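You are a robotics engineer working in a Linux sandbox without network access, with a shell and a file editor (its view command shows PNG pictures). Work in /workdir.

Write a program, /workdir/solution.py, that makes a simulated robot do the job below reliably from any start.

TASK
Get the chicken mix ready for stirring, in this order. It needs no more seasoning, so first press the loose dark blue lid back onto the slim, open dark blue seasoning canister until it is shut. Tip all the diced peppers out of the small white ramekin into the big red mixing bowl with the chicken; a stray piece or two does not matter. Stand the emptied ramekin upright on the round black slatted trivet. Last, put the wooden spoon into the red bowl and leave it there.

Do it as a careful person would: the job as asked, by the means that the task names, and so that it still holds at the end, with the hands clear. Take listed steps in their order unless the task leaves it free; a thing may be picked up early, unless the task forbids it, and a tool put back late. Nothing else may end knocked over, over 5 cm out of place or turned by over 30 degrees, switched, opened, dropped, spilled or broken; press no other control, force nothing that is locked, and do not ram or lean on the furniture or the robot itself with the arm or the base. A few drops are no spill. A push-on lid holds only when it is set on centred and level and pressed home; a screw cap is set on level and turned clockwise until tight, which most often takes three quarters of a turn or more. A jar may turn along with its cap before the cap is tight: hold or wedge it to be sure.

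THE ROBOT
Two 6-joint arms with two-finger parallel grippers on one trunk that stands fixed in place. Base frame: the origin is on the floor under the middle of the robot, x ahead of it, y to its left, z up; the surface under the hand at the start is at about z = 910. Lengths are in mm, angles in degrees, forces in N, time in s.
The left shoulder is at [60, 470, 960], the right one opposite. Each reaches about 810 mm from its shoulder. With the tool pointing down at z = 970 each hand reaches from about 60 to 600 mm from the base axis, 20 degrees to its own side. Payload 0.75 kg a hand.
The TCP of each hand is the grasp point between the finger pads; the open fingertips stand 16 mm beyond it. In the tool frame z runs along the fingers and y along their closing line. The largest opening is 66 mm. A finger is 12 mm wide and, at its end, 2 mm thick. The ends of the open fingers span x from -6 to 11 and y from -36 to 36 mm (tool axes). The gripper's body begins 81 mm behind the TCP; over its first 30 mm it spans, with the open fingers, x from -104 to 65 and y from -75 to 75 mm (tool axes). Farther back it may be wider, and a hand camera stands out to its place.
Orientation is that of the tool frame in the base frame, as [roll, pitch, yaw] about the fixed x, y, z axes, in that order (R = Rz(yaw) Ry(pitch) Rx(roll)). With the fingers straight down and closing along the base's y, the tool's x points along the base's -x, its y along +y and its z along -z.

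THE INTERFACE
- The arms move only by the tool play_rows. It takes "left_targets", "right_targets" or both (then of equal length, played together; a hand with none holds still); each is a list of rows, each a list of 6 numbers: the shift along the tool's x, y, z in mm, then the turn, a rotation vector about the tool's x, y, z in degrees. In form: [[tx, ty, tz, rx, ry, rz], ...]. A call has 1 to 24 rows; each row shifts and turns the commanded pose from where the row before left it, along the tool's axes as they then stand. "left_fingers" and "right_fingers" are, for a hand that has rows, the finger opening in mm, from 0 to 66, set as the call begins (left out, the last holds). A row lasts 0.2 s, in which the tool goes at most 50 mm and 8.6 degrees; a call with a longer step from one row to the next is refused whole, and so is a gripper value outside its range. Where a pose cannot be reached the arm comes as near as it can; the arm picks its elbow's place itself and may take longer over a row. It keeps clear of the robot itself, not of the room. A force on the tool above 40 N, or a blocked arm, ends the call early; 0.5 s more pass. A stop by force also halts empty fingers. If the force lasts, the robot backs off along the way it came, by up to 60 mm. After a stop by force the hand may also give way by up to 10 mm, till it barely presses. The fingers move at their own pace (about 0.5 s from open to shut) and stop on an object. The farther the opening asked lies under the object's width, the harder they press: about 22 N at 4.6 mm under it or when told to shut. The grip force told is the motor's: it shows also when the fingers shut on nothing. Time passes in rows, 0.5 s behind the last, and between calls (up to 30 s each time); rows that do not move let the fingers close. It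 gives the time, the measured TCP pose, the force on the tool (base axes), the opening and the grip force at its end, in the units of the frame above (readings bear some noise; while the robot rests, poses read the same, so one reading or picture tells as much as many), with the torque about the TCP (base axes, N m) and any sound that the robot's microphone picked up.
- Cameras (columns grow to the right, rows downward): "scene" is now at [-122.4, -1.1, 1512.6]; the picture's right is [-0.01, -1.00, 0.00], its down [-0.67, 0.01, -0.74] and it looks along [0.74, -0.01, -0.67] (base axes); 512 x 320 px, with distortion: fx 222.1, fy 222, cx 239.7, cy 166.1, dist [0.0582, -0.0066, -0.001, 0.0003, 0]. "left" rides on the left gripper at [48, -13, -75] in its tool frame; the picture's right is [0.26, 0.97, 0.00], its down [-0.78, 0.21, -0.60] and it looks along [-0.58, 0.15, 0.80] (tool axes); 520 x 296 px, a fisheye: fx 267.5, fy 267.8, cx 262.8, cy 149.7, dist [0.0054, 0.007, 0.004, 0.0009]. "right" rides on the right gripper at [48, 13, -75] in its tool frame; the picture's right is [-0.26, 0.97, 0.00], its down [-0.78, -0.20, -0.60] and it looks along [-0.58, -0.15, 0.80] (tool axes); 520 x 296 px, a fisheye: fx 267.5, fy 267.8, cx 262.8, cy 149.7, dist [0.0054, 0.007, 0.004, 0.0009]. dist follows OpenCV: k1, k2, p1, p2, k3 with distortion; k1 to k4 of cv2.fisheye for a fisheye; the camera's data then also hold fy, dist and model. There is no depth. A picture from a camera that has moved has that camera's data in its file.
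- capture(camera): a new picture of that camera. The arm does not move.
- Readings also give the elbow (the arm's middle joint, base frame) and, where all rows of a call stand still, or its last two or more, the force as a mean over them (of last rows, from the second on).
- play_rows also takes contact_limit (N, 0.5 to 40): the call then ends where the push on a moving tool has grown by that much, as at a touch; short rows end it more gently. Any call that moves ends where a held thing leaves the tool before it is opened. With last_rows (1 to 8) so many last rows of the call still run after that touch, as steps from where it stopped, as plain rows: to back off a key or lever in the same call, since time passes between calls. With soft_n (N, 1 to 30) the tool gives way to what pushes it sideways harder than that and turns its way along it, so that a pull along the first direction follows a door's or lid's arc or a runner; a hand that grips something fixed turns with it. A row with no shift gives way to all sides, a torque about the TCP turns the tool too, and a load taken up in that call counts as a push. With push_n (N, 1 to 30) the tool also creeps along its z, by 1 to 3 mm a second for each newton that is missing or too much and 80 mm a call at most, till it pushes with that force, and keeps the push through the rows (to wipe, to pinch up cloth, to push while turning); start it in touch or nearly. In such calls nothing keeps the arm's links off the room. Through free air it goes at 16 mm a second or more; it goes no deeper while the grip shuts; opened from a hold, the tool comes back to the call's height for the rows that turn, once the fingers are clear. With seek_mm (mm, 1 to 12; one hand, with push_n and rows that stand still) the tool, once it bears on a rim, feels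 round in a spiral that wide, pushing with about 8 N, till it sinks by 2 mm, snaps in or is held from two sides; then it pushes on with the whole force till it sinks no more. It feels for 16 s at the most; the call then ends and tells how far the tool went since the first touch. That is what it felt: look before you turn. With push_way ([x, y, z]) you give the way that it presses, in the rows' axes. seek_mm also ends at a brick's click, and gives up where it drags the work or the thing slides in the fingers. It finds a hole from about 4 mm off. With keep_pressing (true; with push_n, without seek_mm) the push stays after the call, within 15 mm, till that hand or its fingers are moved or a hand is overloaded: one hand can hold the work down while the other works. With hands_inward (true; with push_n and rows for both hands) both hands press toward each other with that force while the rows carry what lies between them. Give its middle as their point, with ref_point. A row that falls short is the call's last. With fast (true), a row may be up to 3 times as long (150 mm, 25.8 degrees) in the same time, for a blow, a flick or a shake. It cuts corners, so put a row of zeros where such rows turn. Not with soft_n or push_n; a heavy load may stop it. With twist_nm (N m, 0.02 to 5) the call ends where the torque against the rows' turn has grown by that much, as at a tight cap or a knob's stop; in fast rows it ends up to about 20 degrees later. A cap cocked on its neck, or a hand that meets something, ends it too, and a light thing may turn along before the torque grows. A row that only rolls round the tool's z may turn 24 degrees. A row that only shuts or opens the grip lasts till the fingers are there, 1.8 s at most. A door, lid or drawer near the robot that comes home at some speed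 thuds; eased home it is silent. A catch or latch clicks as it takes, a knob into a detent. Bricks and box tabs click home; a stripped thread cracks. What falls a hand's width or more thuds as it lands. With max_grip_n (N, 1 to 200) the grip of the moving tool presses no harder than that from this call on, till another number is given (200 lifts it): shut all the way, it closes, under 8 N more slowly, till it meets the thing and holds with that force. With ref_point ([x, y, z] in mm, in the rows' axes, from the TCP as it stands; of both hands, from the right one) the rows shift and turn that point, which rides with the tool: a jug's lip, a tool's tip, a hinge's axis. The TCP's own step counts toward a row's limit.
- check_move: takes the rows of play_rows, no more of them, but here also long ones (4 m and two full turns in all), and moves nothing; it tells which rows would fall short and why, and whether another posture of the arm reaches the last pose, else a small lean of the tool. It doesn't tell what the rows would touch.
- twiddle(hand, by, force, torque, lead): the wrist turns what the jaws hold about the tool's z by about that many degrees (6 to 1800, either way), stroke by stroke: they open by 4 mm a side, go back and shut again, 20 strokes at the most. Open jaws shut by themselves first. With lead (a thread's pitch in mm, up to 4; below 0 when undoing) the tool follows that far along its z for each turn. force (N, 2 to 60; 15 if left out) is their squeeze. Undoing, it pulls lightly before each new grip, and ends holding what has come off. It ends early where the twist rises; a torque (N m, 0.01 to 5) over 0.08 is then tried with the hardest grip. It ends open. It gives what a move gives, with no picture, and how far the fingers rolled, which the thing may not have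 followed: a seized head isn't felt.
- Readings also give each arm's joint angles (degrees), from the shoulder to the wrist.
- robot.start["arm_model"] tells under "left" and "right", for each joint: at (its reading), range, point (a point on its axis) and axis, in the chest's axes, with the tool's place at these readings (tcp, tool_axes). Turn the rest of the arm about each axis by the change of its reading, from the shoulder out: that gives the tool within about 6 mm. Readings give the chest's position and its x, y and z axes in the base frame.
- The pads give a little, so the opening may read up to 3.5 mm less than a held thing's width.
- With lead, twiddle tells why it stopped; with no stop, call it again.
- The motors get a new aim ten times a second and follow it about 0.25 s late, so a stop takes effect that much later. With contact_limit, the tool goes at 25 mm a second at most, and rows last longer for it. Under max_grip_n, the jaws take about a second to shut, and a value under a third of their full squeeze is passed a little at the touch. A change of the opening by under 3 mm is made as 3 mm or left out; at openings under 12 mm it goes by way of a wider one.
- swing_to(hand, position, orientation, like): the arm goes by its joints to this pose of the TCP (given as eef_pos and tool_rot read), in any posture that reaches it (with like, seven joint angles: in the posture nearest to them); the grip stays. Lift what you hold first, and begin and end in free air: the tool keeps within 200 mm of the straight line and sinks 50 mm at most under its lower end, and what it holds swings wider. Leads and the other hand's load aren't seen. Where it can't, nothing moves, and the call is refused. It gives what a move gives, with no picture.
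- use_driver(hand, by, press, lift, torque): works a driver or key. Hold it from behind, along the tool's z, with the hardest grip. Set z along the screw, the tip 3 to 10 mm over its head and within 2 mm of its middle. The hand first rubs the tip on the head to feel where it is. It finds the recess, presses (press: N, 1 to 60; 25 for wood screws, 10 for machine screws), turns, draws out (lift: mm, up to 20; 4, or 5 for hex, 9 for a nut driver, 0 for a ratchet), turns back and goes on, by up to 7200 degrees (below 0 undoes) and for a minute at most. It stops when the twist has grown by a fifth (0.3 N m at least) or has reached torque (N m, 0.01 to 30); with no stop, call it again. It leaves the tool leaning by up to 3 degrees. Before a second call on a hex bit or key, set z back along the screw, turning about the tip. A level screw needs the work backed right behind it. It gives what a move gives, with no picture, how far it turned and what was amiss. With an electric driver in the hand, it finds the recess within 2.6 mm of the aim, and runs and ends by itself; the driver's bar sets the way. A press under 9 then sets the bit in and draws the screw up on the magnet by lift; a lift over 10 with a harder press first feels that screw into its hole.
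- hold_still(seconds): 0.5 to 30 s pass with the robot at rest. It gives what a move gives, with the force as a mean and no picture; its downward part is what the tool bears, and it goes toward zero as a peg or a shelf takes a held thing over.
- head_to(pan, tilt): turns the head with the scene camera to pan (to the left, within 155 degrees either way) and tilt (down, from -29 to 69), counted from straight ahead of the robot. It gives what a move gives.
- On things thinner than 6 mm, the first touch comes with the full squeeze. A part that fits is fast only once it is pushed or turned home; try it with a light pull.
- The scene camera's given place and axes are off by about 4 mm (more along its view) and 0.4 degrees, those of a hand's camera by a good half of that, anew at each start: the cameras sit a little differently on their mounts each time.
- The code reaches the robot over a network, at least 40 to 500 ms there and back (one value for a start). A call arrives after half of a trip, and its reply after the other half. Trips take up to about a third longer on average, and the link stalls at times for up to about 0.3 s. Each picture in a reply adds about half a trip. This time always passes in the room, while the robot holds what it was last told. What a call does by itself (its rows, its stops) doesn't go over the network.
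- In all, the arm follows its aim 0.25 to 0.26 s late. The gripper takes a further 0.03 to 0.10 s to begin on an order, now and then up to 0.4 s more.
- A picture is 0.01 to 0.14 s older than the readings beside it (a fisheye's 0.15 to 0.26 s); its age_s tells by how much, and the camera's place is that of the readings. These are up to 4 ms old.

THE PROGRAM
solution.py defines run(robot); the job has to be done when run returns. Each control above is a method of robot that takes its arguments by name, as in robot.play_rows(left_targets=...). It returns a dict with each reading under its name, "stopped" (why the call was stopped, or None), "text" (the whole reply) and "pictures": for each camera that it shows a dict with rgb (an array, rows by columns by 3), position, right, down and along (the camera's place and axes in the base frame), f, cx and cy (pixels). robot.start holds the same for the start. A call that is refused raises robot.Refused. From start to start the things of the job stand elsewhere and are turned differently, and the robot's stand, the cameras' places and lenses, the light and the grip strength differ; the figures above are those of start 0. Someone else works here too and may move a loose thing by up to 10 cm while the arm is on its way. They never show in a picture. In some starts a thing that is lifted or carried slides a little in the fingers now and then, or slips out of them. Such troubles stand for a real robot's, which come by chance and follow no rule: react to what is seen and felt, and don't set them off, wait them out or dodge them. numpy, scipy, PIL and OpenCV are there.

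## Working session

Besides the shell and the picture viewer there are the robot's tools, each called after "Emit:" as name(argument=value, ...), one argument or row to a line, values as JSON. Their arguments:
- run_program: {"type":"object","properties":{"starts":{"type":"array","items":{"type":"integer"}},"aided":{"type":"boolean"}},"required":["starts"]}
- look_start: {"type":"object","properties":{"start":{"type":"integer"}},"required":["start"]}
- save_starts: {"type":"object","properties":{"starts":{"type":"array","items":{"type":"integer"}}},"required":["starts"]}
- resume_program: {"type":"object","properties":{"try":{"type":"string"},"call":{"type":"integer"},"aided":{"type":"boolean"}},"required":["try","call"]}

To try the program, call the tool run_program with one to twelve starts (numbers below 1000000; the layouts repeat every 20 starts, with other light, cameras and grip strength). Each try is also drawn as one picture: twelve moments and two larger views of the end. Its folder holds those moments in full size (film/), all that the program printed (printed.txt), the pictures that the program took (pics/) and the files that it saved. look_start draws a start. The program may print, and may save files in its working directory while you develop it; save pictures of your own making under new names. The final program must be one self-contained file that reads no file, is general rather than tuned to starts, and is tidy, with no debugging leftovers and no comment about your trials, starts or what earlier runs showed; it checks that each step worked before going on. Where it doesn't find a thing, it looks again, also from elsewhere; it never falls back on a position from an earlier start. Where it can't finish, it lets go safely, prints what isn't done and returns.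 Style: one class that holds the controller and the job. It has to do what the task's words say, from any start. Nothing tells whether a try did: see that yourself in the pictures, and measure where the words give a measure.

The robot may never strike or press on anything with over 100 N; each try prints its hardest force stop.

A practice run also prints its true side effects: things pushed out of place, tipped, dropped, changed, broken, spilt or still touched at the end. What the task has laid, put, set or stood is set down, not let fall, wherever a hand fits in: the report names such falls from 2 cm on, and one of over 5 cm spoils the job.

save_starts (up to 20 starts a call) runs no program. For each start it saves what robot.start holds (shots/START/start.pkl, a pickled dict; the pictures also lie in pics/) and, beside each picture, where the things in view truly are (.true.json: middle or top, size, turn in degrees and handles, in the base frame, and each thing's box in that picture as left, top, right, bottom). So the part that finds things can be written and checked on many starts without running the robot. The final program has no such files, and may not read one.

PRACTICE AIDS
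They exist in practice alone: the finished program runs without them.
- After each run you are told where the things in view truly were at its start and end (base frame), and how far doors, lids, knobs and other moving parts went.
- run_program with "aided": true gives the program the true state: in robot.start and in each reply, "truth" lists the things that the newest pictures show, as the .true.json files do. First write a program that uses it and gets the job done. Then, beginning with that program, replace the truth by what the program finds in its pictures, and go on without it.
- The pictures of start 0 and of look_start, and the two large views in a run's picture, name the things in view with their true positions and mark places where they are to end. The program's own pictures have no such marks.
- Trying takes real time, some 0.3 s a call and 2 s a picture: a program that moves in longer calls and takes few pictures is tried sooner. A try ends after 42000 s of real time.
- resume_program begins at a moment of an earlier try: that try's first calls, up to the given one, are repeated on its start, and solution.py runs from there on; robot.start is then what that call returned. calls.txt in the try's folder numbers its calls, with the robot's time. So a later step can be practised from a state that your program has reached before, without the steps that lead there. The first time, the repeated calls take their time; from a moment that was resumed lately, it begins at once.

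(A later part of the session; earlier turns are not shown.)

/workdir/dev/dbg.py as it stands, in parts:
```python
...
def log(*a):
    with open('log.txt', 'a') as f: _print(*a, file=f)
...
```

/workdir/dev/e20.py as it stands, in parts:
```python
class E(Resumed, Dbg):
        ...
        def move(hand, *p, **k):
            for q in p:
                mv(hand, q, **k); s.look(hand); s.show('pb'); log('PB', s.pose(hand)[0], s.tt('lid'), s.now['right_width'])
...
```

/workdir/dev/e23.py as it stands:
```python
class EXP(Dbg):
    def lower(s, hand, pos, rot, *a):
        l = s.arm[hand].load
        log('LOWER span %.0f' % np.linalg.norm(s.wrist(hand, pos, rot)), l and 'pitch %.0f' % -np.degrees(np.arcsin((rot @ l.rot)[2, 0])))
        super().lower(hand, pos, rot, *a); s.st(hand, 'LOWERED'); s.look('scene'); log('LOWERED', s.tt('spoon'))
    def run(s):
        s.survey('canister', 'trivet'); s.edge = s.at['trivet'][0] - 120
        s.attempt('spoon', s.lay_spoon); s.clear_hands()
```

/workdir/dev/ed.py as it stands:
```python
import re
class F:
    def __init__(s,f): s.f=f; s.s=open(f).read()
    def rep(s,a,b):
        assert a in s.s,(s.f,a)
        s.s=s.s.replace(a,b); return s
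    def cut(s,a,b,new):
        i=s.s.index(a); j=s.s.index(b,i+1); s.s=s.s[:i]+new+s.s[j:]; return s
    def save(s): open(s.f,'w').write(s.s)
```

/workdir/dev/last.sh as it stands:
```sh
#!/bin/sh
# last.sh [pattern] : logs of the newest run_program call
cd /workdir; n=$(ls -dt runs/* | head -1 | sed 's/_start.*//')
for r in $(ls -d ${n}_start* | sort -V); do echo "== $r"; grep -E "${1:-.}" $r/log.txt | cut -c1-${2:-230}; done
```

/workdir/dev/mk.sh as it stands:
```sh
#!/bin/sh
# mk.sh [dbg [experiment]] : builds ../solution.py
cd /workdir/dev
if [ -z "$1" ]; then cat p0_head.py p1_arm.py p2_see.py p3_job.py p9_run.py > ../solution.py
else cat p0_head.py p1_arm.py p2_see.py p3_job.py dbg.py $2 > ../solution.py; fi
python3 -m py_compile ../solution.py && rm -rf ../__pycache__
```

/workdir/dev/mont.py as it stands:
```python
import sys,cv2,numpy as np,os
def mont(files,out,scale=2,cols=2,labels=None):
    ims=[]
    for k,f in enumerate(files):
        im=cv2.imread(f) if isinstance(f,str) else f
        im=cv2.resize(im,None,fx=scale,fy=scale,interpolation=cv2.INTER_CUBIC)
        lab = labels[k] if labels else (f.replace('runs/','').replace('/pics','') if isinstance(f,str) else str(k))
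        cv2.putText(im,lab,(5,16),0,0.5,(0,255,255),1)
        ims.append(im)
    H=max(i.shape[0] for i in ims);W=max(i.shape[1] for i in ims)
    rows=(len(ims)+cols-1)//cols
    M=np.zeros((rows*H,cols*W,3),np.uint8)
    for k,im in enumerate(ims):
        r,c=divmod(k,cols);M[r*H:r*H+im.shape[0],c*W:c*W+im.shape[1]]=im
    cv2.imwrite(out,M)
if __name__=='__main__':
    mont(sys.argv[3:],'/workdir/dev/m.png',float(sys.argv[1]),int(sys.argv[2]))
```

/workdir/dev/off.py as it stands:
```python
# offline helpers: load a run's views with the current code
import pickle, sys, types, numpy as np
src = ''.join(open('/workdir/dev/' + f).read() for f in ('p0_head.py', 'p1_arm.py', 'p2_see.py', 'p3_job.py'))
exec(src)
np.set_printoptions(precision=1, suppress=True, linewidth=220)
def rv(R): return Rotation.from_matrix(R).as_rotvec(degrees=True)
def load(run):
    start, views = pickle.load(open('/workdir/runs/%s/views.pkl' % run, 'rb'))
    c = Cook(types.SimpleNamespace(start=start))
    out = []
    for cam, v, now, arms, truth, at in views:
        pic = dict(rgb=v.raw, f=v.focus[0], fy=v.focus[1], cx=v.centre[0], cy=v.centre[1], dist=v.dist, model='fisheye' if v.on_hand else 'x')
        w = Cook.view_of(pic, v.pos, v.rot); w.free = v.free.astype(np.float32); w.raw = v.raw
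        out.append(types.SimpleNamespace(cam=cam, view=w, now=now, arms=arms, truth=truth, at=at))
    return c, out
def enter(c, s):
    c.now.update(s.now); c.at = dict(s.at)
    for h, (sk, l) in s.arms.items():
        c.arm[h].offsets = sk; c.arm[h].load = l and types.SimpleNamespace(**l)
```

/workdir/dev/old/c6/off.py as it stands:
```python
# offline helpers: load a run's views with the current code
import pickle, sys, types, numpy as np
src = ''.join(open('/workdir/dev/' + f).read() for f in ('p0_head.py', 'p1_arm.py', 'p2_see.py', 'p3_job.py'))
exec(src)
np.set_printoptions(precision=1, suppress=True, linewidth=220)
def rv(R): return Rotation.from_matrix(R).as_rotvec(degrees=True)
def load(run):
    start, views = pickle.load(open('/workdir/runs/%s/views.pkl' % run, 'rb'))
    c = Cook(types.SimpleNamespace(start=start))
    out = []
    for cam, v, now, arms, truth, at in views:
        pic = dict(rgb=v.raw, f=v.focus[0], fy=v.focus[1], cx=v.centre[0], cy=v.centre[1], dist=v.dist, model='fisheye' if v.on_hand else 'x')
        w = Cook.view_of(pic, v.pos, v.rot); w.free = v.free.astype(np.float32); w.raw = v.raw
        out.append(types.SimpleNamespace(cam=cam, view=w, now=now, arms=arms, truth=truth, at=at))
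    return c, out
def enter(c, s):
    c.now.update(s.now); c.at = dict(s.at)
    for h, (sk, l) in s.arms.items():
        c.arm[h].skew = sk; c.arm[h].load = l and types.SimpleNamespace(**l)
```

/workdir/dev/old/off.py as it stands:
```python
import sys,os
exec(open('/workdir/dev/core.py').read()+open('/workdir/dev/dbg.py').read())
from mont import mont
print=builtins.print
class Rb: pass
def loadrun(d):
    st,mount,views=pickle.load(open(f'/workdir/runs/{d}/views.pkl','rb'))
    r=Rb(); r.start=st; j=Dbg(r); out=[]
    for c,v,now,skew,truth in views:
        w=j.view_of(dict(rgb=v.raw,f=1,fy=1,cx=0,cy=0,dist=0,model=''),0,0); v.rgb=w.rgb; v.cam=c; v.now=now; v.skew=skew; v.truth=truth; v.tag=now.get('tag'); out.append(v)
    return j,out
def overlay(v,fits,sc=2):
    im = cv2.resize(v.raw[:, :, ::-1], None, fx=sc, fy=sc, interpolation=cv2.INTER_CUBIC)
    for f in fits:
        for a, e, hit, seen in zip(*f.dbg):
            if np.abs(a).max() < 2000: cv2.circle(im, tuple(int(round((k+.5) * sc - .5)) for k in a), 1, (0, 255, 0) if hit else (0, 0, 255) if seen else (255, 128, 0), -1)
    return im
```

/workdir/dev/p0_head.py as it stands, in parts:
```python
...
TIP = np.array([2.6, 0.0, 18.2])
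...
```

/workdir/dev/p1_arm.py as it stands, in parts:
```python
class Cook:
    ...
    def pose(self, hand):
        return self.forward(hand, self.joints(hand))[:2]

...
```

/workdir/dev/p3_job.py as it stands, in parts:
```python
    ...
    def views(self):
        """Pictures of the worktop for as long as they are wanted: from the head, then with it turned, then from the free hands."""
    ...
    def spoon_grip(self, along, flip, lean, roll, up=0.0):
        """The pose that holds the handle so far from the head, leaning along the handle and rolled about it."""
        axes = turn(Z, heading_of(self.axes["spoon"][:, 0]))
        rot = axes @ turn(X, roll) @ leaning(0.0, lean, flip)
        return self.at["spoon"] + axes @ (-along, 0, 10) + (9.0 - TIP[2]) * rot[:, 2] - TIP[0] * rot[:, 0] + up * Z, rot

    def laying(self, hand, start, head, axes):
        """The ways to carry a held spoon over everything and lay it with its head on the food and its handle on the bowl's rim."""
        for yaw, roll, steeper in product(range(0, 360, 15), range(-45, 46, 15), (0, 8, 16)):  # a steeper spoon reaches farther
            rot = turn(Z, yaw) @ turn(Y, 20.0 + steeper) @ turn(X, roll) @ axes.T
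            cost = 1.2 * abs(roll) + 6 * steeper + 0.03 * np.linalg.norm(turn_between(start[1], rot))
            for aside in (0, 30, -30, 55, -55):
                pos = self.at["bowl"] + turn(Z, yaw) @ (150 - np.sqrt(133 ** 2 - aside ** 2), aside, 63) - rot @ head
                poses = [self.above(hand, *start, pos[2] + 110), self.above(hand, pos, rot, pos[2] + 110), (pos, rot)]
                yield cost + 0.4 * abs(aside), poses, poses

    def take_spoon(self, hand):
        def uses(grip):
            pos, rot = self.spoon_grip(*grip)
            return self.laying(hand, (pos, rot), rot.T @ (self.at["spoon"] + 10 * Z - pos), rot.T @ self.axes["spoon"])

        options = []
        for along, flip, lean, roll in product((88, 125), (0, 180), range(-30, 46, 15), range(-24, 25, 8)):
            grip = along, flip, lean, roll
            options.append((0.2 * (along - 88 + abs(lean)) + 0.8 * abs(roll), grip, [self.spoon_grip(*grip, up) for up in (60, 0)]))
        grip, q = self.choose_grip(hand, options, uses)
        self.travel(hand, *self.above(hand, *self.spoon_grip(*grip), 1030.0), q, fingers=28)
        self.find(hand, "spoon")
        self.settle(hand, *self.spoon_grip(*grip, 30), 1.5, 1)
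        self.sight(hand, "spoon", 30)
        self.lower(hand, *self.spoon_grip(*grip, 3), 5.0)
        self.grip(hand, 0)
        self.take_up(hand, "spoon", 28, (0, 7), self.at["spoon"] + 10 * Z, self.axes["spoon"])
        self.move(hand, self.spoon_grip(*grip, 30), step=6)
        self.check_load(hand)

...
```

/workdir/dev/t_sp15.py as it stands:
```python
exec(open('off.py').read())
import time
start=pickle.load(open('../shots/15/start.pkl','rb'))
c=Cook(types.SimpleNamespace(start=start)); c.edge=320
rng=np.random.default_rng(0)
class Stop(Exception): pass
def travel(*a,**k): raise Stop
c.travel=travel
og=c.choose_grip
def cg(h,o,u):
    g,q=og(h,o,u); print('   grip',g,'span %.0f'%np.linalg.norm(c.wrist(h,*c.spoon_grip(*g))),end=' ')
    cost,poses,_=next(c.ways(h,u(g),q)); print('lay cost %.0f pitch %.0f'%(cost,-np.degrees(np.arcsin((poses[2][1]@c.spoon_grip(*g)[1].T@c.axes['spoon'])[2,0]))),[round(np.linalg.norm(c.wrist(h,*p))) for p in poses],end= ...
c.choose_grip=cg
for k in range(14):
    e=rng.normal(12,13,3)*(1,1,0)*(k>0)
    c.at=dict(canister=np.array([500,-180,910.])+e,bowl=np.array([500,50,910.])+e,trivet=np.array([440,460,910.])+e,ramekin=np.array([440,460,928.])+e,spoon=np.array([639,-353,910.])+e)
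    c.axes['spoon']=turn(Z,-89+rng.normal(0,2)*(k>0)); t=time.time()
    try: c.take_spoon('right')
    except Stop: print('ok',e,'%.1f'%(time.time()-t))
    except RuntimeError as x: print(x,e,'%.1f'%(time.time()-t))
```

Emit:
run_program(
  starts=[1015,15,35,55,215],
  aided=true,
)

```text
start 1015: the program ran to its end; ended at 77 s after 60 calls; force stops 0; side effects: none; picture: runs/086_start1015/film.png
truly, at the start (base frame, mm): seasoning canister middle [500.0, -180.0, 965.0], turned -90.0 degrees; ramekin middle [460.0, 290.0, 939.0], turned -90.0 degrees; mixing bowl middle [500.0, 50.0, 966.0], turned -90.0 degrees; trivet middle [440.0, 460.0, 919.0], turned -90.0 degrees; wooden spoon middle [637.0, -245.0, 922.0], turned -89.0 degrees; canister lid middle [440.0, -280.0, 914.0], turned -90.0 degrees
truly, at the end (base frame, mm): seasoning canister middle [500.0, -180.0, 965.0], turned -90.0 degrees; ramekin middle [460.0, 290.0, 939.0], turned -90.0 degrees; mixing bowl middle [500.0, 50.0, 966.0], turned -90.0 degrees; trivet middle [440.0, 460.0, 919.0], turned -90.0 degrees; wooden spoon middle [535.0, 137.0, 1014.0], turned -101.0 degrees; canister lid middle [440.0, -280.0, 914.0], turned -90.0 degrees
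truly, parts that move: top worktop unit drawer slides from 0 (shut) to 475 (open) mm: 0 at the start, 0 to 0 on the way, 0 at the end

start 15: the program ran to its end; ended at 68 s after 55 calls; force stops 0; side effects: none; picture: runs/086_start15/film.png
truly, at the start (base frame, mm): seasoning canister middle [500.0, -180.0, 965.0], turned -90.0 degrees; ramekin middle [460.0, 290.0, 939.0], turned -90.0 degrees; mixing bowl middle [500.0, 50.0, 966.0], turned -90.0 degrees; trivet middle [440.0, 460.0, 919.0], turned -90.0 degrees; wooden spoon middle [637.0, -245.0, 922.0], turned -89.0 degrees; canister lid middle [440.0, -280.0, 914.0], turned -90.0 degrees
truly, at the end (base frame, mm): seasoning canister middle [500.0, -180.0, 965.0], turned -90.0 degrees; ramekin middle [460.0, 290.0, 939.0], turned -90.0 degrees; mixing bowl middle [500.0, 50.0, 966.0], turned -90.0 degrees; trivet middle [440.0, 460.0, 919.0], turned -90.0 degrees; wooden spoon middle [494.0, 142.0, 1014.0], turned -98.0 degrees; canister lid middle [440.0, -280.0, 914.0], turned -90.0 degrees
truly, parts that move: top worktop unit drawer slides from 0 (shut) to 475 (open) mm: 0 at the start, 0 to 0 on the way, 0 at the end

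start 35: the program ran to its end; ended at 63 s after 54 calls; force stops 0; side effects: none; picture: runs/086_start35/film.png
truly, at the start (base frame, mm): seasoning canister middle [500.0, -180.0, 965.0], turned -90.0 degrees; ramekin middle [460.0, 290.0, 939.0], turned -90.0 degrees; mixing bowl middle [500.0, 50.0, 966.0], turned -90.0 degrees; trivet middle [440.0, 460.0, 919.0], turned -90.0 degrees; wooden spoon middle [637.0, -245.0, 922.0], turned -89.0 degrees; canister lid middle [440.0, -280.0, 914.0], turned -90.0 degrees
truly, at the end (base frame, mm): seasoning canister middle [500.0, -180.0, 965.0], turned -90.0 degrees; ramekin middle [460.0, 290.0, 939.0], turned -90.0 degrees; mixing bowl middle [500.0, 50.0, 966.0], turned -90.0 degrees; trivet middle [440.0, 460.0, 919.0], turned -90.0 degrees; wooden spoon middle [484.0, 145.0, 1016.0], turned -96.0 degrees; canister lid middle [440.0, -280.0, 914.0], turned -90.0 degrees
truly, parts that move: top worktop unit drawer slides from 0 (shut) to 475 (open) mm: 0 at the start, 0 to 0 on the way, 0 at the end

start 55: the program ran to its end; ended at 66 s after 58 calls; force stops 0; side effects: none; picture: runs/086_start55/film.png
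truly, at the start (base frame, mm): seasoning canister middle [500.0, -180.0, 965.0], turned -90.0 degrees; ramekin middle [460.0, 290.0, 939.0], turned -90.0 degrees; mixing bowl middle [500.0, 50.0, 966.0], turned -90.0 degrees; trivet middle [440.0, 460.0, 919.0], turned -90.0 degrees; wooden spoon middle [637.0, -245.0, 922.0], turned -89.0 degrees; canister lid middle [440.0, -280.0, 914.0], turned -90.0 degrees
truly, at the end (base frame, mm): seasoning canister middle [500.0, -180.0, 965.0], turned -90.0 degrees; ramekin middle [460.0, 290.0, 939.0], turned -90.0 degrees; mixing bowl middle [500.0, 50.0, 966.0], turned -90.0 degrees; trivet middle [440.0, 460.0, 919.0], turned -90.0 degrees; wooden spoon middle [506.0, 123.0, 1005.0], turned -82.0 degrees; canister lid middle [440.0, -280.0, 914.0], turned -90.0 degrees
truly, parts that move: top worktop unit drawer slides from 0 (shut) to 475 (open) mm: 0 at the start, 0 to 0 on the way, 0 at the end

start 215: the program ran to its end; ended at 77 s after 57 calls; force stops 0; side effects: none; picture: runs/086_start215/film.png
truly, at the start (base frame, mm): seasoning canister middle [500.0, -180.0, 965.0], turned -90.0 degrees; ramekin middle [460.0, 290.0, 939.0], turned -90.0 degrees; mixing bowl middle [500.0, 50.0, 966.0], turned -90.0 degrees; trivet middle [440.0, 460.0, 919.0], turned -90.0 degrees; wooden spoon middle [637.0, -245.0, 922.0], turned -89.0 degrees; canister lid middle [440.0, -280.0, 914.0], turned -90.0 degrees
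truly, at the end (base frame, mm): seasoning canister middle [500.0, -180.0, 965.0], turned -90.0 degrees; ramekin middle [460.0, 290.0, 939.0], turned -90.0 degrees; mixing bowl middle [500.0, 50.0, 966.0], turned -90.0 degrees; trivet middle [440.0, 460.0, 919.0], turned -90.0 degrees; wooden spoon middle [484.0, 137.0, 1012.0], turned -85.0 degrees; canister lid middle [440.0, -280.0, 914.0], turned -90.0 degrees
truly, parts that move: top worktop unit drawer slides from 0 (shut) to 475 (open) mm: 0 at the start, 0 to 0 on the way, 0 at the end
```

```bash
cd /workdir; dev/last.sh 'LOWER|END|PRINT|STOP|choice|survey c' 200
```

```text
== runs/086_start15
survey c2 canister [ 522.4 -180.4] [22.4 -0.4] trivet [458.5 472. ] [18.5 12. ]
survey c4 bowl [514.   53.1] [14.   3.1]
survey c8 spoon [ 661.2 -357. ] [22.3 -3.5]
 grip choice [ 88 180 -30  24] [ 11.  39.  52.  29.  63. -94.] 7.7s
LOWER span 528 None
LOWERED      c21 t=26 pos [ 641.1 -271.4  945.9] lead [ 1.2  0.9 17.3] F [18.5  3.1  5.4] w 27.9 g 0.1 q [ 11  35  69  32  48 -97]
LOWERED spoon [641.0, -243.0, 922.0] tilt 0 yaw -89.0
LOWER span 571 pitch 27
LOWERED      c44 t=55 pos [ 494.5  106.7 1031.1] lead [-0.9 -0.7 23.5] F [-6.7 -5.1 -1.6] w 10.1 g 29.8 q [ 48  44  50  40  28 -57]
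LOWERED spoon [493.0, 144.0, 1015.0] tilt 31 yaw -98.0
survey c53 bowl [513.9  52.7] [13.9  2.7]
END t=68 calls 55 lid [440.0, -280.0, 914.0] tilt 0 yaw -90.0 canister [500.0, -180.0, 965.0] tilt 0 yaw -90.0 ramekin [460.0, 290.0, 939.0] tilt 0 yaw -90.0 bowl [500.0, 50.0, 966.0] tilt 0 yaw -90.0
== runs/086_start35
survey c2 canister [ 512.6 -189. ] [12.6 -9. ] trivet [445.6 447.9] [  5.6 -12.1]
survey c4 bowl [501.6  40.3] [ 1.6 -9.7]
survey c8 spoon [ 651.1 -369.3] [ 12.2 -15.8]
 grip choice [ 88 180 -30  24] [  9.  36.  58.  30.  62. -98.] 10.3s
LOWER span 526 None
LOWERED      c21 t=26 pos [ 640.2 -282.7  946.2] lead [ 2.   0.6 17.4] F [ 0.8 -0.3  0.6] w 27.6 g 0.0 q [ 10  34  70  33  49 -99]
LOWERED spoon [640.0, -244.0, 922.0] tilt 0 yaw -89.0
LOWER span 565 pitch 26
LOWERED      c43 t=52 pos [ 484.1  103.6 1029.4] lead [-0.8 -0.6 23.1] F [-2.8 -3.7  0.1] w 10.1 g 30.1 q [ 48  42  52  38  31 -57]
LOWERED spoon [483.0, 150.0, 1017.0] tilt 31 yaw -95.0
survey c52 bowl [501.4  40.4] [ 1.4 -9.6]
END t=63 calls 54 lid [440.0, -280.0, 914.0] tilt 0 yaw -90.0 canister [500.0, -180.0, 965.0] tilt 0 yaw -90.0 ramekin [460.0, 290.0, 939.0] tilt 0 yaw -90.0 bowl [500.0, 50.0, 966.0] tilt 0 yaw -90.0
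== runs/086_start55
survey c2 canister [ 507.2 -190.2] [  7.2 -10.2] trivet [441.4 454.9] [ 1.4 -5.1]
survey c4 bowl [499.1  46.1] [-0.9 -3.9]
survey c8 spoon [ 647.6 -357.7] [ 8.7 -4.2]
 grip choice [ 88 180 -30  24] [ 11.  36.  58.  30.  61. -96.] 9.9s
LOWER span 528 None
LOWERED      c21 t=26 pos [ 641.6 -272.2  946. ] lead [ 1.8  0.7 17.6] F [16.   2.9  3.5] w 28.1 g 0.1 q [ 11  35  69  32  49 -97]
LOWERED spoon [640.0, -243.0, 922.0] tilt 0 yaw -89.0
LOWER span 576 pitch 28
LOWERED      c47 t=55 pos [ 503.4   98.6 1028.1] lead [-0.7 -1.  18.6] F [-18.3 -19.4  -6.2] w 10.1 g 24.3 q [ 48  44  47  27  32 -59]
LOWERED spoon [502.0, 133.0, 1014.0] tilt 26 yaw -84.0
survey c56 bowl [500.6  45.7] [ 0.6 -4.3]
END t=66 calls 58 lid [440.0, -280.0, 914.0] tilt 0 yaw -90.0 canister [500.0, -180.0, 965.0] tilt 0 yaw -90.0 ramekin [460.0, 290.0, 939.0] tilt 0 yaw -90.0 bowl [500.0, 50.0, 966.0] tilt 0 yaw -90.0
== runs/086_start215
survey c2 canister [ 504.2 -175. ] [4.2 5. ] trivet [431.5 460.5] [-8.5  0.5]
survey c4 bowl [490.4  53.7] [-9.6  3.7]
survey c8 spoon [ 641.7 -354.1] [ 2.8 -0.6]
 grip choice [ 88 180 -30  24] [ 11.  34.  61.  30.  60. -97.] 8.4s
LOWER span 528 None
LOWERED      c21 t=30 pos [ 639.5 -268.   946.2] lead [ 1.7  0.6 17.4] F [8.7 1.6 2.4] w 27.8 g 0.0 q [ 12  35  69  31  49 -97]
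LOWERED spoon [639.0, -243.0, 922.0] tilt 0 yaw -89.0
LOWER span 568 pitch 28
LOWERED      c46 t=63 pos [ 486.   105.4 1028.1] lead [-1.  -0.4 22.4] F [9.  9.1 2.2] w 10.3 g 23.2 q [ 50  42  52  29  28 -60]
LOWERED spoon [484.0, 138.0, 1012.0] tilt 28 yaw -85.0
survey c55 bowl [490.2  53.7] [-9.8  3.7]
END t=76 calls 57 lid [440.0, -280.0, 914.0] tilt 0 yaw -90.0 canister [500.0, -180.0, 965.0] tilt 0 yaw -90.0 ramekin [460.0, 290.0, 939.0] tilt 0 yaw -90.0 bowl [500.0, 50.0, 966.0] tilt 0 yaw -90.0
== runs/086_start1015
survey c2 canister [ 525.3 -175.4] [25.3  4.6] trivet [457.1 479.1] [17.1 19.1]
survey c4 bowl [517.3  60.8] [17.3 10.8]
survey c8 spoon [ 666.8 -352.7] [27.9  0.8]
 grip choice [ 88 180 -30  24] [ 11.  41.  49.  29.  65. -94.] 5.3s
LOWER span 528 None
LOWERED      c21 t=26 pos [ 640.3 -267.5  946. ] lead [ 1.9  0.7 17.5] F [3.2 1.  0.6] w 28.1 g 0.0 q [ 12  35  69  32  48 -96]
LOWERED spoon [641.0, -242.0, 922.0] tilt 0 yaw -89.0
LOWER span 579 pitch 36
LOWERED      c49 t=63 pos [ 529.6  105.3 1025.6] lead [-1.3 -0.5 25.9] F [12.5 15.8  5. ] w 10.1 g 30.7 q [ 51  46  48  -1  18 -22]
LOWERED spoon [535.0, 138.0, 1014.0] tilt 26 yaw -101.0
survey c58 bowl [516.8  60.8] [16.8 10.8]
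END t=76 calls 60 lid [440.0, -280.0, 914.0] tilt 0 yaw -90.0 canister [500.0, -180.0, 965.0] tilt 0 yaw -90.0 ramekin [460.0, 290.0, 939.0] tilt 0 yaw -90.0 bowl [500.0, 50.0, 966.0] tilt 0 yaw -90.0
```

```bash
cd /workdir/dev; sed -i 's/(150 - np.sqrt(133/(165 - np.sqrt(133/' p3_job.py; python3 t_sp15.py; ./mk.sh dbg e23.py
```

```text
   grip (125, 180, -15, 24) span 550 lay cost 82 pitch 20 [545, 545, 555] ok [0. 0. 0.] 8.0
   grip (125, 180, -15, 24) span 557 lay cost 114 pitch 20 [545, 545, 570] ok [ 5.  16.7  0. ] 9.6
   grip (125, 180, -15, 24) span 551 lay cost 80 pitch 20 [545, 545, 553] ok [ 2.9 -4.5  0. ] 6.4
   grip (125, 180, -15, 24) span 539 lay cost 75 pitch 20 [545, 545, 550] ok [-18.2   9.2  -0. ] 7.7
   grip (125, 180, -15, 24) span 554 lay cost 99 pitch 20 [545, 545, 563] ok [4.9 7.9 0. ] 6.0
   grip (88, 180, -30, 24) span 547 lay cost 217 pitch 36 [545, 545, 579] ok [10.3 29.8  0. ] 4.2
   grip (88, 180, -30, 24) span 556 lay cost 205 pitch 36 [545, 545, 575] ok [23.7 13.2  0. ] 2.6
   grip (125, 180, -15, 24) span 561 lay cost 112 pitch 20 [545, 545, 569] ok [ 6.  14.9 -0. ] 6.7
   grip (125, 180, -15, 24) span 564 lay cost 127 pitch 20 [545, 545, 575] ok [ 9.9 19.   0. ] 5.0
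   grip (125, 180, -15, 24) span 552 lay cost 100 pitch 20 [545, 545, 564] ok [ 3.5 10.3  0. ] 7.5
   grip (125, 180, -15, 24) span 555 lay cost 129 pitch 20 [545, 545, 575] ok [-4.4 31.7  0. ] 5.6
   grip (125, 180, -15, 24) span 560 lay cost 115 pitch 20 [545, 545, 570] ok [15.4  7.9  0. ] 5.3
   grip (88, 180, -30, 24) span 571 lay cost 273 pitch 36 [545, 545, 594] ok [35.4 29.1  0. ] 1.2
   grip (125, 180, -15, 24) span 566 lay cost 134 pitch 20 [545, 545, 577] ok [11.9 20.5 -0. ] 4.9
```

Emit:
run_program(
  starts=[1015,35,16,17,2,14],
  aided=true,
)

```text
start 1015: the program ran to its end; ended at 79 s after 62 calls; force stops 0; side effects: none; picture: runs/087_start1015/film.png
truly, at the start (base frame, mm): seasoning canister middle [500.0, -180.0, 965.0], turned -90.0 degrees; ramekin middle [460.0, 290.0, 939.0], turned -90.0 degrees; mixing bowl middle [500.0, 50.0, 966.0], turned -90.0 degrees; trivet middle [440.0, 460.0, 919.0], turned -90.0 degrees; wooden spoon middle [637.0, -245.0, 922.0], turned -89.0 degrees; canister lid middle [440.0, -280.0, 914.0], turned -90.0 degrees
truly, at the end (base frame, mm): seasoning canister middle [500.0, -180.0, 965.0], turned -90.0 degrees; ramekin middle [460.0, 290.0, 939.0], turned -90.0 degrees; mixing bowl middle [500.0, 50.0, 966.0], turned -90.0 degrees; trivet middle [440.0, 460.0, 919.0], turned -90.0 degrees; wooden spoon middle [533.0, 116.0, 1006.0], turned -98.0 degrees; canister lid middle [440.0, -280.0, 914.0], turned -90.0 degrees
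truly, parts that move: top worktop unit drawer slides from 0 (shut) to 475 (open) mm: 0 at the start, 0 to 0 on the way, 0 at the end

start 35: the program ran to its end; ended at 161 s after 136 calls; force stops 0; side effects: none; picture: runs/087_start35/film.png
truly, at the start (base frame, mm): seasoning canister middle [500.0, -180.0, 965.0], turned -90.0 degrees; ramekin middle [460.0, 290.0, 939.0], turned -90.0 degrees; mixing bowl middle [500.0, 50.0, 966.0], turned -90.0 degrees; trivet middle [440.0, 460.0, 919.0], turned -90.0 degrees; wooden spoon middle [637.0, -245.0, 922.0], turned -89.0 degrees; canister lid middle [440.0, -280.0, 914.0], turned -90.0 degrees
truly, at the end (base frame, mm): seasoning canister middle [500.0, -180.0, 965.0], turned -90.0 degrees; ramekin middle [460.0, 290.0, 939.0], turned -90.0 degrees; mixing bowl middle [500.0, 50.0, 966.0], turned -90.0 degrees; trivet middle [440.0, 460.0, 919.0], turned -90.0 degrees; wooden spoon middle [483.0, 126.0, 1008.0], turned -96.0 degrees; canister lid middle [440.0, -280.0, 914.0], turned -90.0 degrees
truly, parts that move: top worktop unit drawer slides from 0 (shut) to 475 (open) mm: 0 at the start, 0 to 0 on the way, 0 at the end
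could not spoon: stopped in row 3 (right hand): the held thing left the tool; the commanded pose is now the measured one
could not spoon: stopped in row 3 (right hand): the held thing left the tool; the commanded pose is now the measured one
could not spoon: the fingers have missed the spoon

start 16: the program ran to its end; ended at 106 s after 96 calls; force stops 0; side effects: none; picture: runs/087_start16/film.png
truly, at the start (base frame, mm): seasoning canister middle [450.0, -280.0, 965.0], turned -90.0 degrees; ramekin middle [410.0, 190.0, 939.0], turned -90.0 degrees; mixing bowl middle [450.0, -50.0, 966.0], turned -90.0 degrees; trivet middle [390.0, 360.0, 919.0], turned -90.0 degrees; wooden spoon middle [587.0, -345.0, 922.0], turned -89.0 degrees; canister lid middle [390.0, -380.0, 914.0], turned -90.0 degrees; spoon rest middle [587.0, -335.0, 917.0], turned -89.0 degrees; top worktop unit drawer middle [508.0, 370.0, 780.0], slid to 0.0 (shut 0.0, open 475.0)
truly, at the end (base frame, mm): seasoning canister middle [450.0, -280.0, 965.0], turned -90.0 degrees; ramekin middle [410.0, 190.0, 939.0], turned -90.0 degrees; mixing bowl middle [450.0, -50.0, 966.0], turned -90.0 degrees; trivet middle [390.0, 360.0, 919.0], turned -90.0 degrees; wooden spoon middle [463.0, 18.0, 1004.0], turned -86.0 degrees; canister lid middle [390.0, -380.0, 914.0], turned -90.0 degrees; spoon rest middle [592.0, -334.0, 917.0], turned -89.0 degrees; top worktop unit drawer middle [508.0, 370.0, 780.0], slid to 0.0 (shut 0.0, open 475.0)
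truly, parts that move: top worktop unit drawer slides from 0 (shut) to 475 (open) mm: 0 at the start, 0 to 0 on the way, 0 at the end
could not spoon: stopped in row 4 (right hand): the held thing left the tool; the commanded pose is now the measured one

start 17: the program ran to its end; ended at 68 s after 63 calls; force stops 0; side effects: none; picture: runs/087_start17/film.png
truly, at the start (base frame, mm): seasoning canister middle [450.0, -330.0, 965.0], turned -90.0 degrees; ramekin middle [410.0, 140.0, 939.0], turned -90.0 degrees; mixing bowl middle [450.0, -100.0, 966.0], turned -90.0 degrees; trivet middle [390.0, 310.0, 919.0], turned -90.0 degrees; wooden spoon middle [587.0, -395.0, 922.0], turned -89.0 degrees; canister lid middle [390.0, -430.0, 914.0], turned -90.0 degrees; spoon rest middle [587.0, -385.0, 917.0], turned -89.0 degrees
truly, at the end (base frame, mm): seasoning canister middle [450.0, -330.0, 965.0], turned -90.0 degrees; ramekin middle [410.0, 140.0, 939.0], turned -90.0 degrees; mixing bowl middle [450.0, -100.0, 966.0], turned -90.0 degrees; trivet middle [390.0, 310.0, 919.0], turned -90.0 degrees; wooden spoon middle [479.0, -46.0, 1002.0], turned -99.0 degrees; canister lid middle [390.0, -430.0, 914.0], turned -90.0 degrees; spoon rest middle [587.0, -385.0, 917.0], turned -89.0 degrees

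start 2: the program ran to its end; ended at 78 s after 60 calls; force stops 0; side effects: none; picture: runs/087_start2/film.png
truly, at the start (base frame, mm): seasoning canister middle [400.0, -180.0, 965.0], turned -90.0 degrees; ramekin middle [360.0, 290.0, 939.0], turned -90.0 degrees; mixing bowl middle [400.0, 50.0, 966.0], turned -90.0 degrees; trivet middle [340.0, 460.0, 919.0], turned -90.0 degrees; wooden spoon middle [537.0, -245.0, 922.0], turned -89.0 degrees; canister lid middle [340.0, -280.0, 914.0], turned -90.0 degrees; chip bowl middle [580.0, -650.0, 953.0], turned -90.0 degrees; top worktop unit drawer middle [458.0, 470.0, 780.0], slid to 0.0 (shut 0.0, open 475.0); spoon rest middle [537.0, -235.0, 917.0], turned -89.0 degrees
truly, at the end (base frame, mm): seasoning canister middle [400.0, -180.0, 965.0], turned -90.0 degrees; ramekin middle [360.0, 290.0, 939.0], turned -90.0 degrees; mixing bowl middle [400.0, 50.0, 966.0], turned -90.0 degrees; trivet middle [340.0, 460.0, 919.0], turned -90.0 degrees; wooden spoon middle [425.0, 121.0, 1009.0], turned -105.0 degrees; canister lid middle [340.0, -280.0, 914.0], turned -90.0 degrees; chip bowl middle [580.0, -650.0, 953.0], turned -90.0 degrees; top worktop unit drawer middle [458.0, 470.0, 780.0], slid to 0.0 (shut 0.0, open 475.0); spoon rest middle [538.0, -234.0, 917.0], turned -89.0 degrees
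truly, parts that move: top worktop unit drawer slides from 0 (shut) to 475 (open) mm: 0 at the start, 0 to 0 on the way, 0 at the end

start 14: the program ran to its end; ended at 64 s after 61 calls; force stops 0; side effects: none; picture: runs/087_start14/film.png
truly, at the start (base frame, mm): seasoning canister middle [400.0, -330.0, 965.0], turned -90.0 degrees; ramekin middle [360.0, 140.0, 939.0], turned -90.0 degrees; mixing bowl middle [400.0, -100.0, 966.0], turned -90.0 degrees; trivet middle [340.0, 310.0, 919.0], turned -90.0 degrees; wooden spoon middle [537.0, -395.0, 922.0], turned -89.0 degrees; canister lid middle [340.0, -430.0, 914.0], turned -90.0 degrees; spoon rest middle [537.0, -385.0, 917.0], turned -89.0 degrees; top worktop unit drawer middle [458.0, 320.0, 780.0], slid to 0.0 (shut 0.0, open 475.0)
truly, at the end (base frame, mm): seasoning canister middle [400.0, -330.0, 965.0], turned -90.0 degrees; ramekin middle [360.0, 140.0, 939.0], turned -90.0 degrees; mixing bowl middle [400.0, -100.0, 966.0], turned -90.0 degrees; trivet middle [340.0, 310.0, 919.0], turned -90.0 degrees; wooden spoon middle [419.0, -31.0, 1006.0], turned -109.0 degrees; canister lid middle [340.0, -430.0, 914.0], turned -90.0 degrees; spoon rest middle [537.0, -385.0, 917.0], turned -89.0 degrees; top worktop unit drawer middle [458.0, 320.0, 780.0], slid to 0.0 (shut 0.0, open 475.0)
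truly, parts that move: top worktop unit drawer slides from 0 (shut) to 475 (open) mm: 0 at the start, 0 to 0 on the way, 0 at the end
```

```bash
cd /workdir; dev/last.sh 'LOWER.*pitch|LOWERED spoon.*tilt [1-9]|PRINT|STOP|choice' 200; python3 dev/mont.py 0.8 3 $(for r in runs/087_*; do ls $r/pics/*_scene.png | tail -1; done)
```

```text
== runs/087_start2
 grip choice [ 88 180 -30   0] [ 12.  31.  64.  30.  80. -82.] 4.4s
LOWER span 537 pitch 20
LOWERED spoon [427.0, 124.0, 1008.0] tilt 24 yaw -105.0
== runs/087_start14
 grip choice [88  0  0  0] [ 6. 26. 67.  0. 87. 96.] 1.2s
LOWER span 542 pitch 22
LOWERED spoon [420.0, -29.0, 1006.0] tilt 25 yaw -109.0
== runs/087_start16
 grip choice [ 88 180 -15  16] [  5.  28.  66.  15.  69. -92.] 1.9s
   STOP 31 play_rows stopped in row 4 (right hand): the held thing left the tool; the commanded pose is now the
PRINT could not spoon: stopped in row 4 (right hand): the held thing left the tool; the commanded pose is now the measured one
 grip choice [ 88 180 -15  16] [  5.  29.  65.  14.  70. -90.] 1.4s
LOWER span 535 pitch 20
LOWERED spoon [460.0, 27.0, 1009.0] tilt 24 yaw -88.0
== runs/087_start17
 grip choice [88  0  0 16] [ 5. 24. 72. -1. 68. 95.] 1.3s
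LOWER span 525 pitch 20
LOWERED spoon [478.0, -47.0, 1006.0] tilt 24 yaw -99.0
== runs/087_start35
 grip choice [125 180 -15  24] [ 19.  39.  49.   8.  65. -78.] 9.3s
   STOP 24 play_rows stopped in row 3 (right hand): the held thing left the tool; the commanded pose is now the
PRINT could not spoon: stopped in row 3 (right hand): the held thing left the tool; the commanded pose is now the measured one
 grip choice [125 180 -15  24] [ 19.  42.  43.   9.  68. -79.] 5.2s
   STOP 51 play_rows stopped in row 3 (right hand): the held thing left the tool; the commanded pose is now the
PRINT could not spoon: stopped in row 3 (right hand): the held thing left the tool; the commanded pose is now the measured one
 grip choice [125 180 -15  24] [ 19.  46.  36.  10.  71. -80.] 4.3s
PRINT could not spoon: the fingers have missed the spoon
 grip choice [ 88 180 -30  24] [ 10.  46.  40.  28.  68. -93.] 2.8s
LOWER span 566 pitch 13
LOWERED spoon [483.0, 127.0, 1008.0] tilt 29 yaw -95.0
== runs/087_start1015
 grip choice [ 88 180 -30  24] [ 11.  41.  49.  29.  65. -94.] 3.1s
LOWER span 565 pitch 36
LOWERED spoon [531.0, 122.0, 1008.0] tilt 25 yaw -102.0
```

View /workdir/dev/m.png

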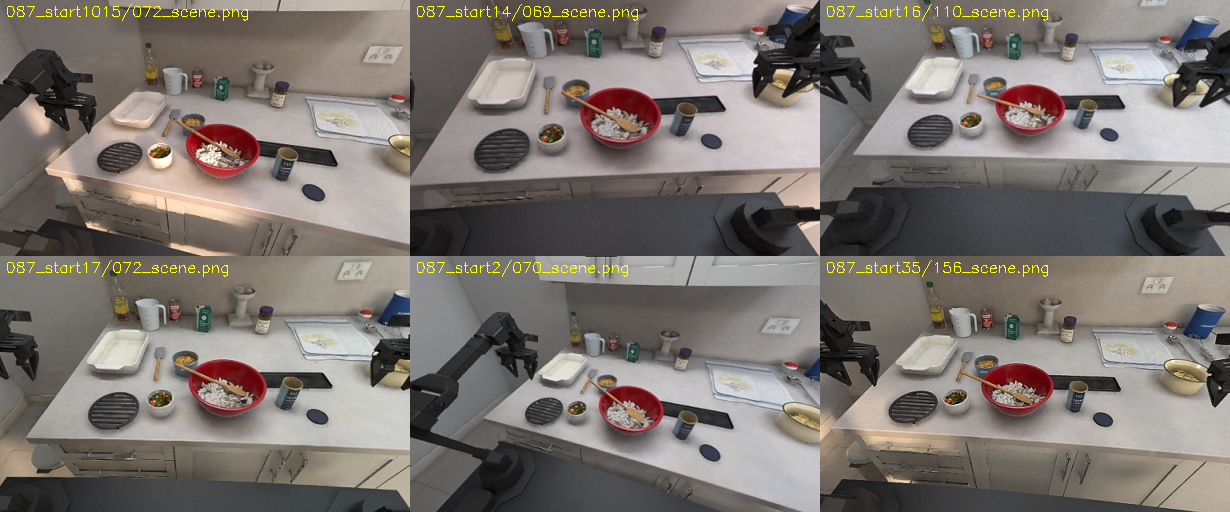

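```bash
cd /workdir; sed -n 1,60p runs/087_start35/log.txt | cut -c1-210; ls runs/087_start35/*.jpg; grep -h "grip choice" runs/0[5-8]*/log.txt | grep -E "\[ *(88|125) " | cut -d']' -f1 | sort | uniq -c | sort -rn | head -20
```

```text
survey c2 canister [ 512.6 -189. ] [12.6 -9. ] trivet [445.6 447.9] [  5.6 -12.1]
survey c4 bowl [501.6  40.3] [ 1.6 -9.7]
survey c8 spoon [ 651.1 -369.3] [ 12.2 -15.8]
 grip choice [125 180 -15  24] [ 19.  39.  49.   8.  65. -78.] 9.3s
 travel      c10 t=16 pos [ 595.7 -259.2 1029.1] lead [3.9 2.4 8.7] F [-19.8  -6.2  -5.8] w 28.0 g 0.0 q [ 19  26  63   8  64 -78]
 sight v4 spoon [ 631.9 -368.8  905.3] err [ -7.  -15.3  -4.7] off [0. 0. 0. 0. 0. 0.] score 0.20 match 1.00/1
   move miss [-2.3 -1.6 -3.3]
 sight v5 spoon [ 631.6 -368.7  904.7] err [ -7.3 -15.2  -5.3] off [0. 0. 0. 0. 0. 0.] score 0.00 match 1.00/1
LOWER span 543 None
   move miss [2.6 0.8 4.4]
   move miss [3.2 1.  8.3]
 lower 4 calls, end [ 4.4  1.3 14.5] 9/4.4/16 5/8.3/11 10/3.7/10 14/0.5/2
LOWERED      c20 t=25 pos [ 637.6 -242.2  940.9] lead [ 2.   0.8 18. ] F [-4.5 -2.   1.5] w 28.0 g 0.2 q [ 20  37  63   7  52 -74]
LOWERED spoon [640.0, -243.0, 922.0] tilt 0 yaw -89.0
 grip 0      c23 t=27 pos [ 637.7 -241.9  941.5] lead [ 1.9  0.5 17.4] F [-9.2 -4.1  0.6] w 9.4 g 30.0 q [ 20  37  63   7  52 -74]
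   STOP 24 play_rows stopped in row 3 (right hand): the held thing left the tool; the commanded pose is now the
PRINT could not spoon: stopped in row 3 (right hand): the held thing left the tool; the commanded pose is now the measured one
 grip 28     c25 t=31 pos [ 634.2 -242.3  950.7] lead [-0.1  0.  -0.1] F [-3.8 -1.2 -2.4] w 28.0 g 0.1 q [ 20  37  61   6  55 -73]
   move miss [-0.   0.  13.7]
   move miss [-2.1 -1.1 12.3]
 travel      c29 t=37 pos [ 301. -471. 1158.] lead [-5.6 -0.5  5.4] F [10.8 -0.2  8.7] w 66.1 g 0.0 q [  0 -19  91   0 109   0]
survey c31 bowl [501.6  39.9] [  1.6 -10.1]
survey c35 spoon [ 662.1 -363.7] [ 12.3 -12.2]
 grip choice [125 180 -15  24] [ 19.  42.  43.   9.  68. -79.] 5.2s
 travel      c37 t=49 pos [ 595.6 -257.7 1028.1] lead [2.5 3.1 9.7] F [-19.8  -6.1  -5.1] w 28.0 g 0.0 q [ 19  27  63   9  65 -80]
 sight v10 spoon [ 644.3 -364.1  906.7] err [ -5.4 -12.7  -3.3] off [0. 0. 0. 0. 0. 0.] score 0.22 match 1.00/1
 sight v11 spoon [ 644.4 -363.7  904.5] err [ -5.4 -12.3  -5.5] off [0. 0. 0. 0. 0. 0.] score 0.00 match 1.00/1
LOWER span 553 None
   move miss [2.2 2.3 4.7]
   move miss [3.1 2.4 8.7]
 lower 4 calls, end [ 4.3  2.5 14.6] 9/4.7/15 5/8.7/16 11/3.5/10 14/0.4/4
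LOWERED      c47 t=58 pos [ 646.3 -236.   940.9] lead [ 1.6  0.7 18.6] F [14.2  5.1  4.3] w 27.6 g 0.1 q [ 20  39  58   8  53 -76]
LOWERED spoon [650.0, -241.0, 922.0] tilt 0 yaw -87.0
 grip 0      c50 t=61 pos [ 645.6 -236.3  940.8] lead [ 2.3  1.  18.7] F [ 1.   0.9 -0.3] w 10.1 g 30.5 q [ 20  39  59   8  53 -76]
   STOP 51 play_rows stopped in row 3 (right hand): the held thing left the tool; the commanded pose is now the
PRINT could not spoon: stopped in row 3 (right hand): the held thing left the tool; the commanded pose is now the measured one
 grip 28     c52 t=64 pos [ 643.6 -238.4  951.3] lead [-0.8 -0.1  2.5] F [13.4  4.8  4.5] w 28.0 g 0.1 q [ 20  39  57   7  56 -75]
   move miss [ 0.9  0.6 14.4]
   move miss [-2.  -1.9 11.8]
 travel      c56 t=71 pos [ 301.1 -470.8 1158.4] lead [-5.7 -0.7  5. ] F [10.7 -1.   6.9] w 66.1 g 0.0 q [  0 -19  91   0 109   0]
survey c58 bowl [501.6  39.9] [  1.6 -10.1]
survey c62 spoon [ 673.9 -359.7] [ 13.3 -10.5]
 grip choice [125 180 -15  24] [ 19.  46.  36.  10.  71. -80.] 4.3s
 travel      c64 t=82 pos [ 594.  -255.4 1027.8] lead [ 3.2  0.6 10. ] F [-19.6  -6.5  -5.4] w 28.0 g 0.0 q [ 19  27  63  10  65 -82]
 sight v16 spoon [ 654.9 -361.2  907.4] err [ -5.7 -12.   -2.6] off [0. 0. 0. 0. 0. 0.] score 0.22 match 1.00/1
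 sight v17 spoon [ 655.5 -360.8  905.5] err [ -5.1 -11.6  -4.5] off [0. 0. 0. 0. 0. 0.] score 0.00 match 0.97/1
LOWER span 561 None
   move miss [ 1.5 -0.1  4. ]
   move miss [2.7 0.4 8.2]
   move miss [1.8 0.3 6.1]
 lower 5 calls, end [ 4.5  0.9 14.7] 9/4.0/16 5/8.2/17 10/3.0/9 7/6.1/15 13/1.4/-5
LOWERED      c75 t=92 pos [ 653.5 -234.9  941.9] lead [ 2.   0.6 18. ] F [-17.4  -6.3  -5. ] w 28.0 g 0.0 q [ 19  41  54   8  55 -78]
LOWERED spoon [658.0, -239.0, 922.0] tilt 0 yaw -86.0
 grip 0      c78 t=95 pos [ 654.6 -234.6  945.7] lead [ 0.9  0.3 14.2] F [10.8  3.7  3.8] w 0.0 g 23.5 q [ 19  41  54   8  55 -78]
PRINT could not spoon: the fingers have missed the spoon
 grip 28     c79 t=97 pos [ 654.3 -234.7  945.1] lead [ 1.2  0.4 14.8] F [11.5  3.4  4.5] w 28.0 g 0.2 q [ 19  41  55   8  55 -78]
 travel      c83 t=104 pos [ 301.2 -470.7 1158.4] lead [-5.8 -0.8  5. ] F [11.9  0.4  8.5] w 66.1 g 0.0 q [  0 -19  91   0 109   0]
survey c85 bowl [502.7  40.3] [ 2.7 -9.7]
survey c89 spoon [ 680.9 -356.8] [ 13.  -10.3]
 grip choice [ 88 180 -30  24] [ 10.  46.  40.  28.  68. -93.] 2.8s
runs/087_start35/d04_spoon.jpg
runs/087_start35/d05_spoon.jpg
runs/087_start35/d10_spoon.jpg
runs/087_start35/d11_spoon.jpg
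runs/087_start35/d16_spoon.jpg
runs/087_start35/d17_spoon.jpg
runs/087_start35/d22_spoon.jpg
runs/087_start35/d23_spoon.jpg
runs/087_start35/d25_held.jpg
runs/087_start35/d26_held.jpg
runs/087_start35/d29_held.jpg
     12  grip choice [ 88 180 -30  24
     11  grip choice [ 88 180 -30   0
     11  grip choice [ 88   0 -15   0
      5  grip choice [88  0  0 16
      3  grip choice [125 180 -15  24
      3  grip choice [ 88 180 -15  16
      2  grip choice [ 88 180 -30   8
      1  grip choice [88  0  0 24
      1  grip choice [88  0  0  0
      1  grip choice [ 88 180 -15  24
```

```bash
cd /workdir/dev; cat > t_spdepth.py <<'EOF'
exec(open('off.py').read())
import glob, os, re
for p in sorted(glob.glob('../runs/0[678]*/views.pkl')):
    run=os.path.basename(os.path.dirname(p)); txt=open(os.path.dirname(p)+'/log.txt').read()
    g=re.findall(r'grip choice \[ *((?:88|125) [^\]]*)\]',txt)
    if not g: continue
    try: c,V=load(run)
    except Exception: continue
    out=[]; prev=None
    for i,s in enumerate(V):
        l=s.arms['right'][1]
        if l and l['name']=='spoon' and prev is not None and prev:
            d=l['rot'][:,0]; t=-(l['pos']-TIP)@d; pt=l['pos']+t*d
            out.append('depth %.1f w %.1f'%(18.2-pt[2]+(pt[0]-2.6)*d[2]/d[0]*1,s.now['right_width'])); break
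        prev = bool(l and l['name']=='spoon')
    print(run,g[-1].split(),out, 'LOST'*txt.count('spoon: stopped'))
EOF
python3 t_spdepth.py | sort -k3
```

```text
064_start74 ['88', '0', '-15', '0'] ['depth -1.0 w 10.1'] 
060_start12 ['88', '0', '-15', '0'] ['depth -1.8 w 9.9'] 
065_start63 ['88', '0', '-15', '0'] ['depth -11.3 w 9.9'] 
076_start1001 ['88', '0', '-15', '0'] ['depth -2.0 w 9.9'] 
060_start20 ['88', '0', '-15', '0'] ['depth -2.9 w 10.1'] 
076_start1000 ['88', '0', '-15', '0'] ['depth -2.9 w 9.9'] 
065_start66 ['88', '0', '-15', '0'] ['depth -3.2 w 9.9'] 
066_start66 ['88', '0', '-15', '0'] ['depth -4.6 w 9.9'] 
066_start70 ['88', '0', '-15', '0'] ['depth -5.6 w 9.9'] 
087_start14 ['88', '0', '0', '0'] ['depth -0.9 w 10.1'] 
065_start64 ['88', '0', '0', '16'] ['depth -3.9 w 10.1'] 
087_start17 ['88', '0', '0', '16'] ['depth -6.5 w 9.9'] 
064_start77 ['88', '0', '0', '16'] ['depth 2.2 w 10.1'] 
065_start69 ['88', '0', '0', '24'] ['depth 1.6 w 10.1'] 
087_start16 ['88', '180', '-15', '16'] ['depth 1.2 w 9.5'] LOST
087_start2 ['88', '180', '-30', '0'] ['depth 0.5 w 9.9'] 
064_start79 ['88', '180', '-30', '0'] ['depth 1.9 w 9.9'] 
066_start68 ['88', '180', '-30', '0'] ['depth 1.9 w 9.9'] 
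060_start10 ['88', '180', '-30', '0'] ['depth 2.1 w 10.1'] 
060_start22 ['88', '180', '-30', '0'] ['depth 2.3 w 9.7'] 
062_start62 ['88', '180', '-30', '0'] ['depth 5.0 w 9.8'] 
066_start67 ['88', '180', '-30', '0'] ['depth 5.1 w 9.6'] 
064_start65 ['88', '180', '-30', '0'] ['depth 5.3 w 9.8'] 
060_start15 ['88', '180', '-30', '24'] ['depth -0.6 w 10.1'] 
086_start215 ['88', '180', '-30', '24'] ['depth -0.7 w 10.1'] 
087_start35 ['88', '180', '-30', '24'] ['depth -1.2 w 9.8'] LOSTLOST
064_start75 ['88', '180', '-30', '24'] ['depth -2.0 w 9.8'] 
086_start35 ['88', '180', '-30', '24'] ['depth -3.5 w 9.8'] 
086_start15 ['88', '180', '-30', '24'] ['depth -4.0 w 10.0'] 
066_start95 ['88', '180', '-30', '24'] ['depth 2.2 w 9.7'] 
086_start55 ['88', '180', '-30', '24'] ['depth 2.7 w 9.8'] 
087_start1015 ['88', '180', '-30', '24'] ['depth 2.7 w 9.8'] 
086_start1015 ['88', '180', '-30', '24'] ['depth 3.1 w 9.8'] 
064_start76 ['88', '180', '-30', '8'] ['depth 0.5 w 9.8'] 
```

```bash
cd /workdir/dev; python3 - <<'EOF'
from ed import *
F('p3_job.py').rep('''        self.lower(hand, *self.spoon_grip(*grip, 3), 5.0)
''','''        self.lower(hand, *self.spoon_grip(*grip, 3), 5.0)
        pos, rot = self.pose(hand)  # a rolled hand stands on one finger, and gets deeper as the fingers come together
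        self.move(hand, (pos - 11 * abs(rot[2, 1]) * Z, rot), fingers=16, rest=2)
''').save()
EOF
./mk.sh dbg e23.py
```

```text
(no output)
```

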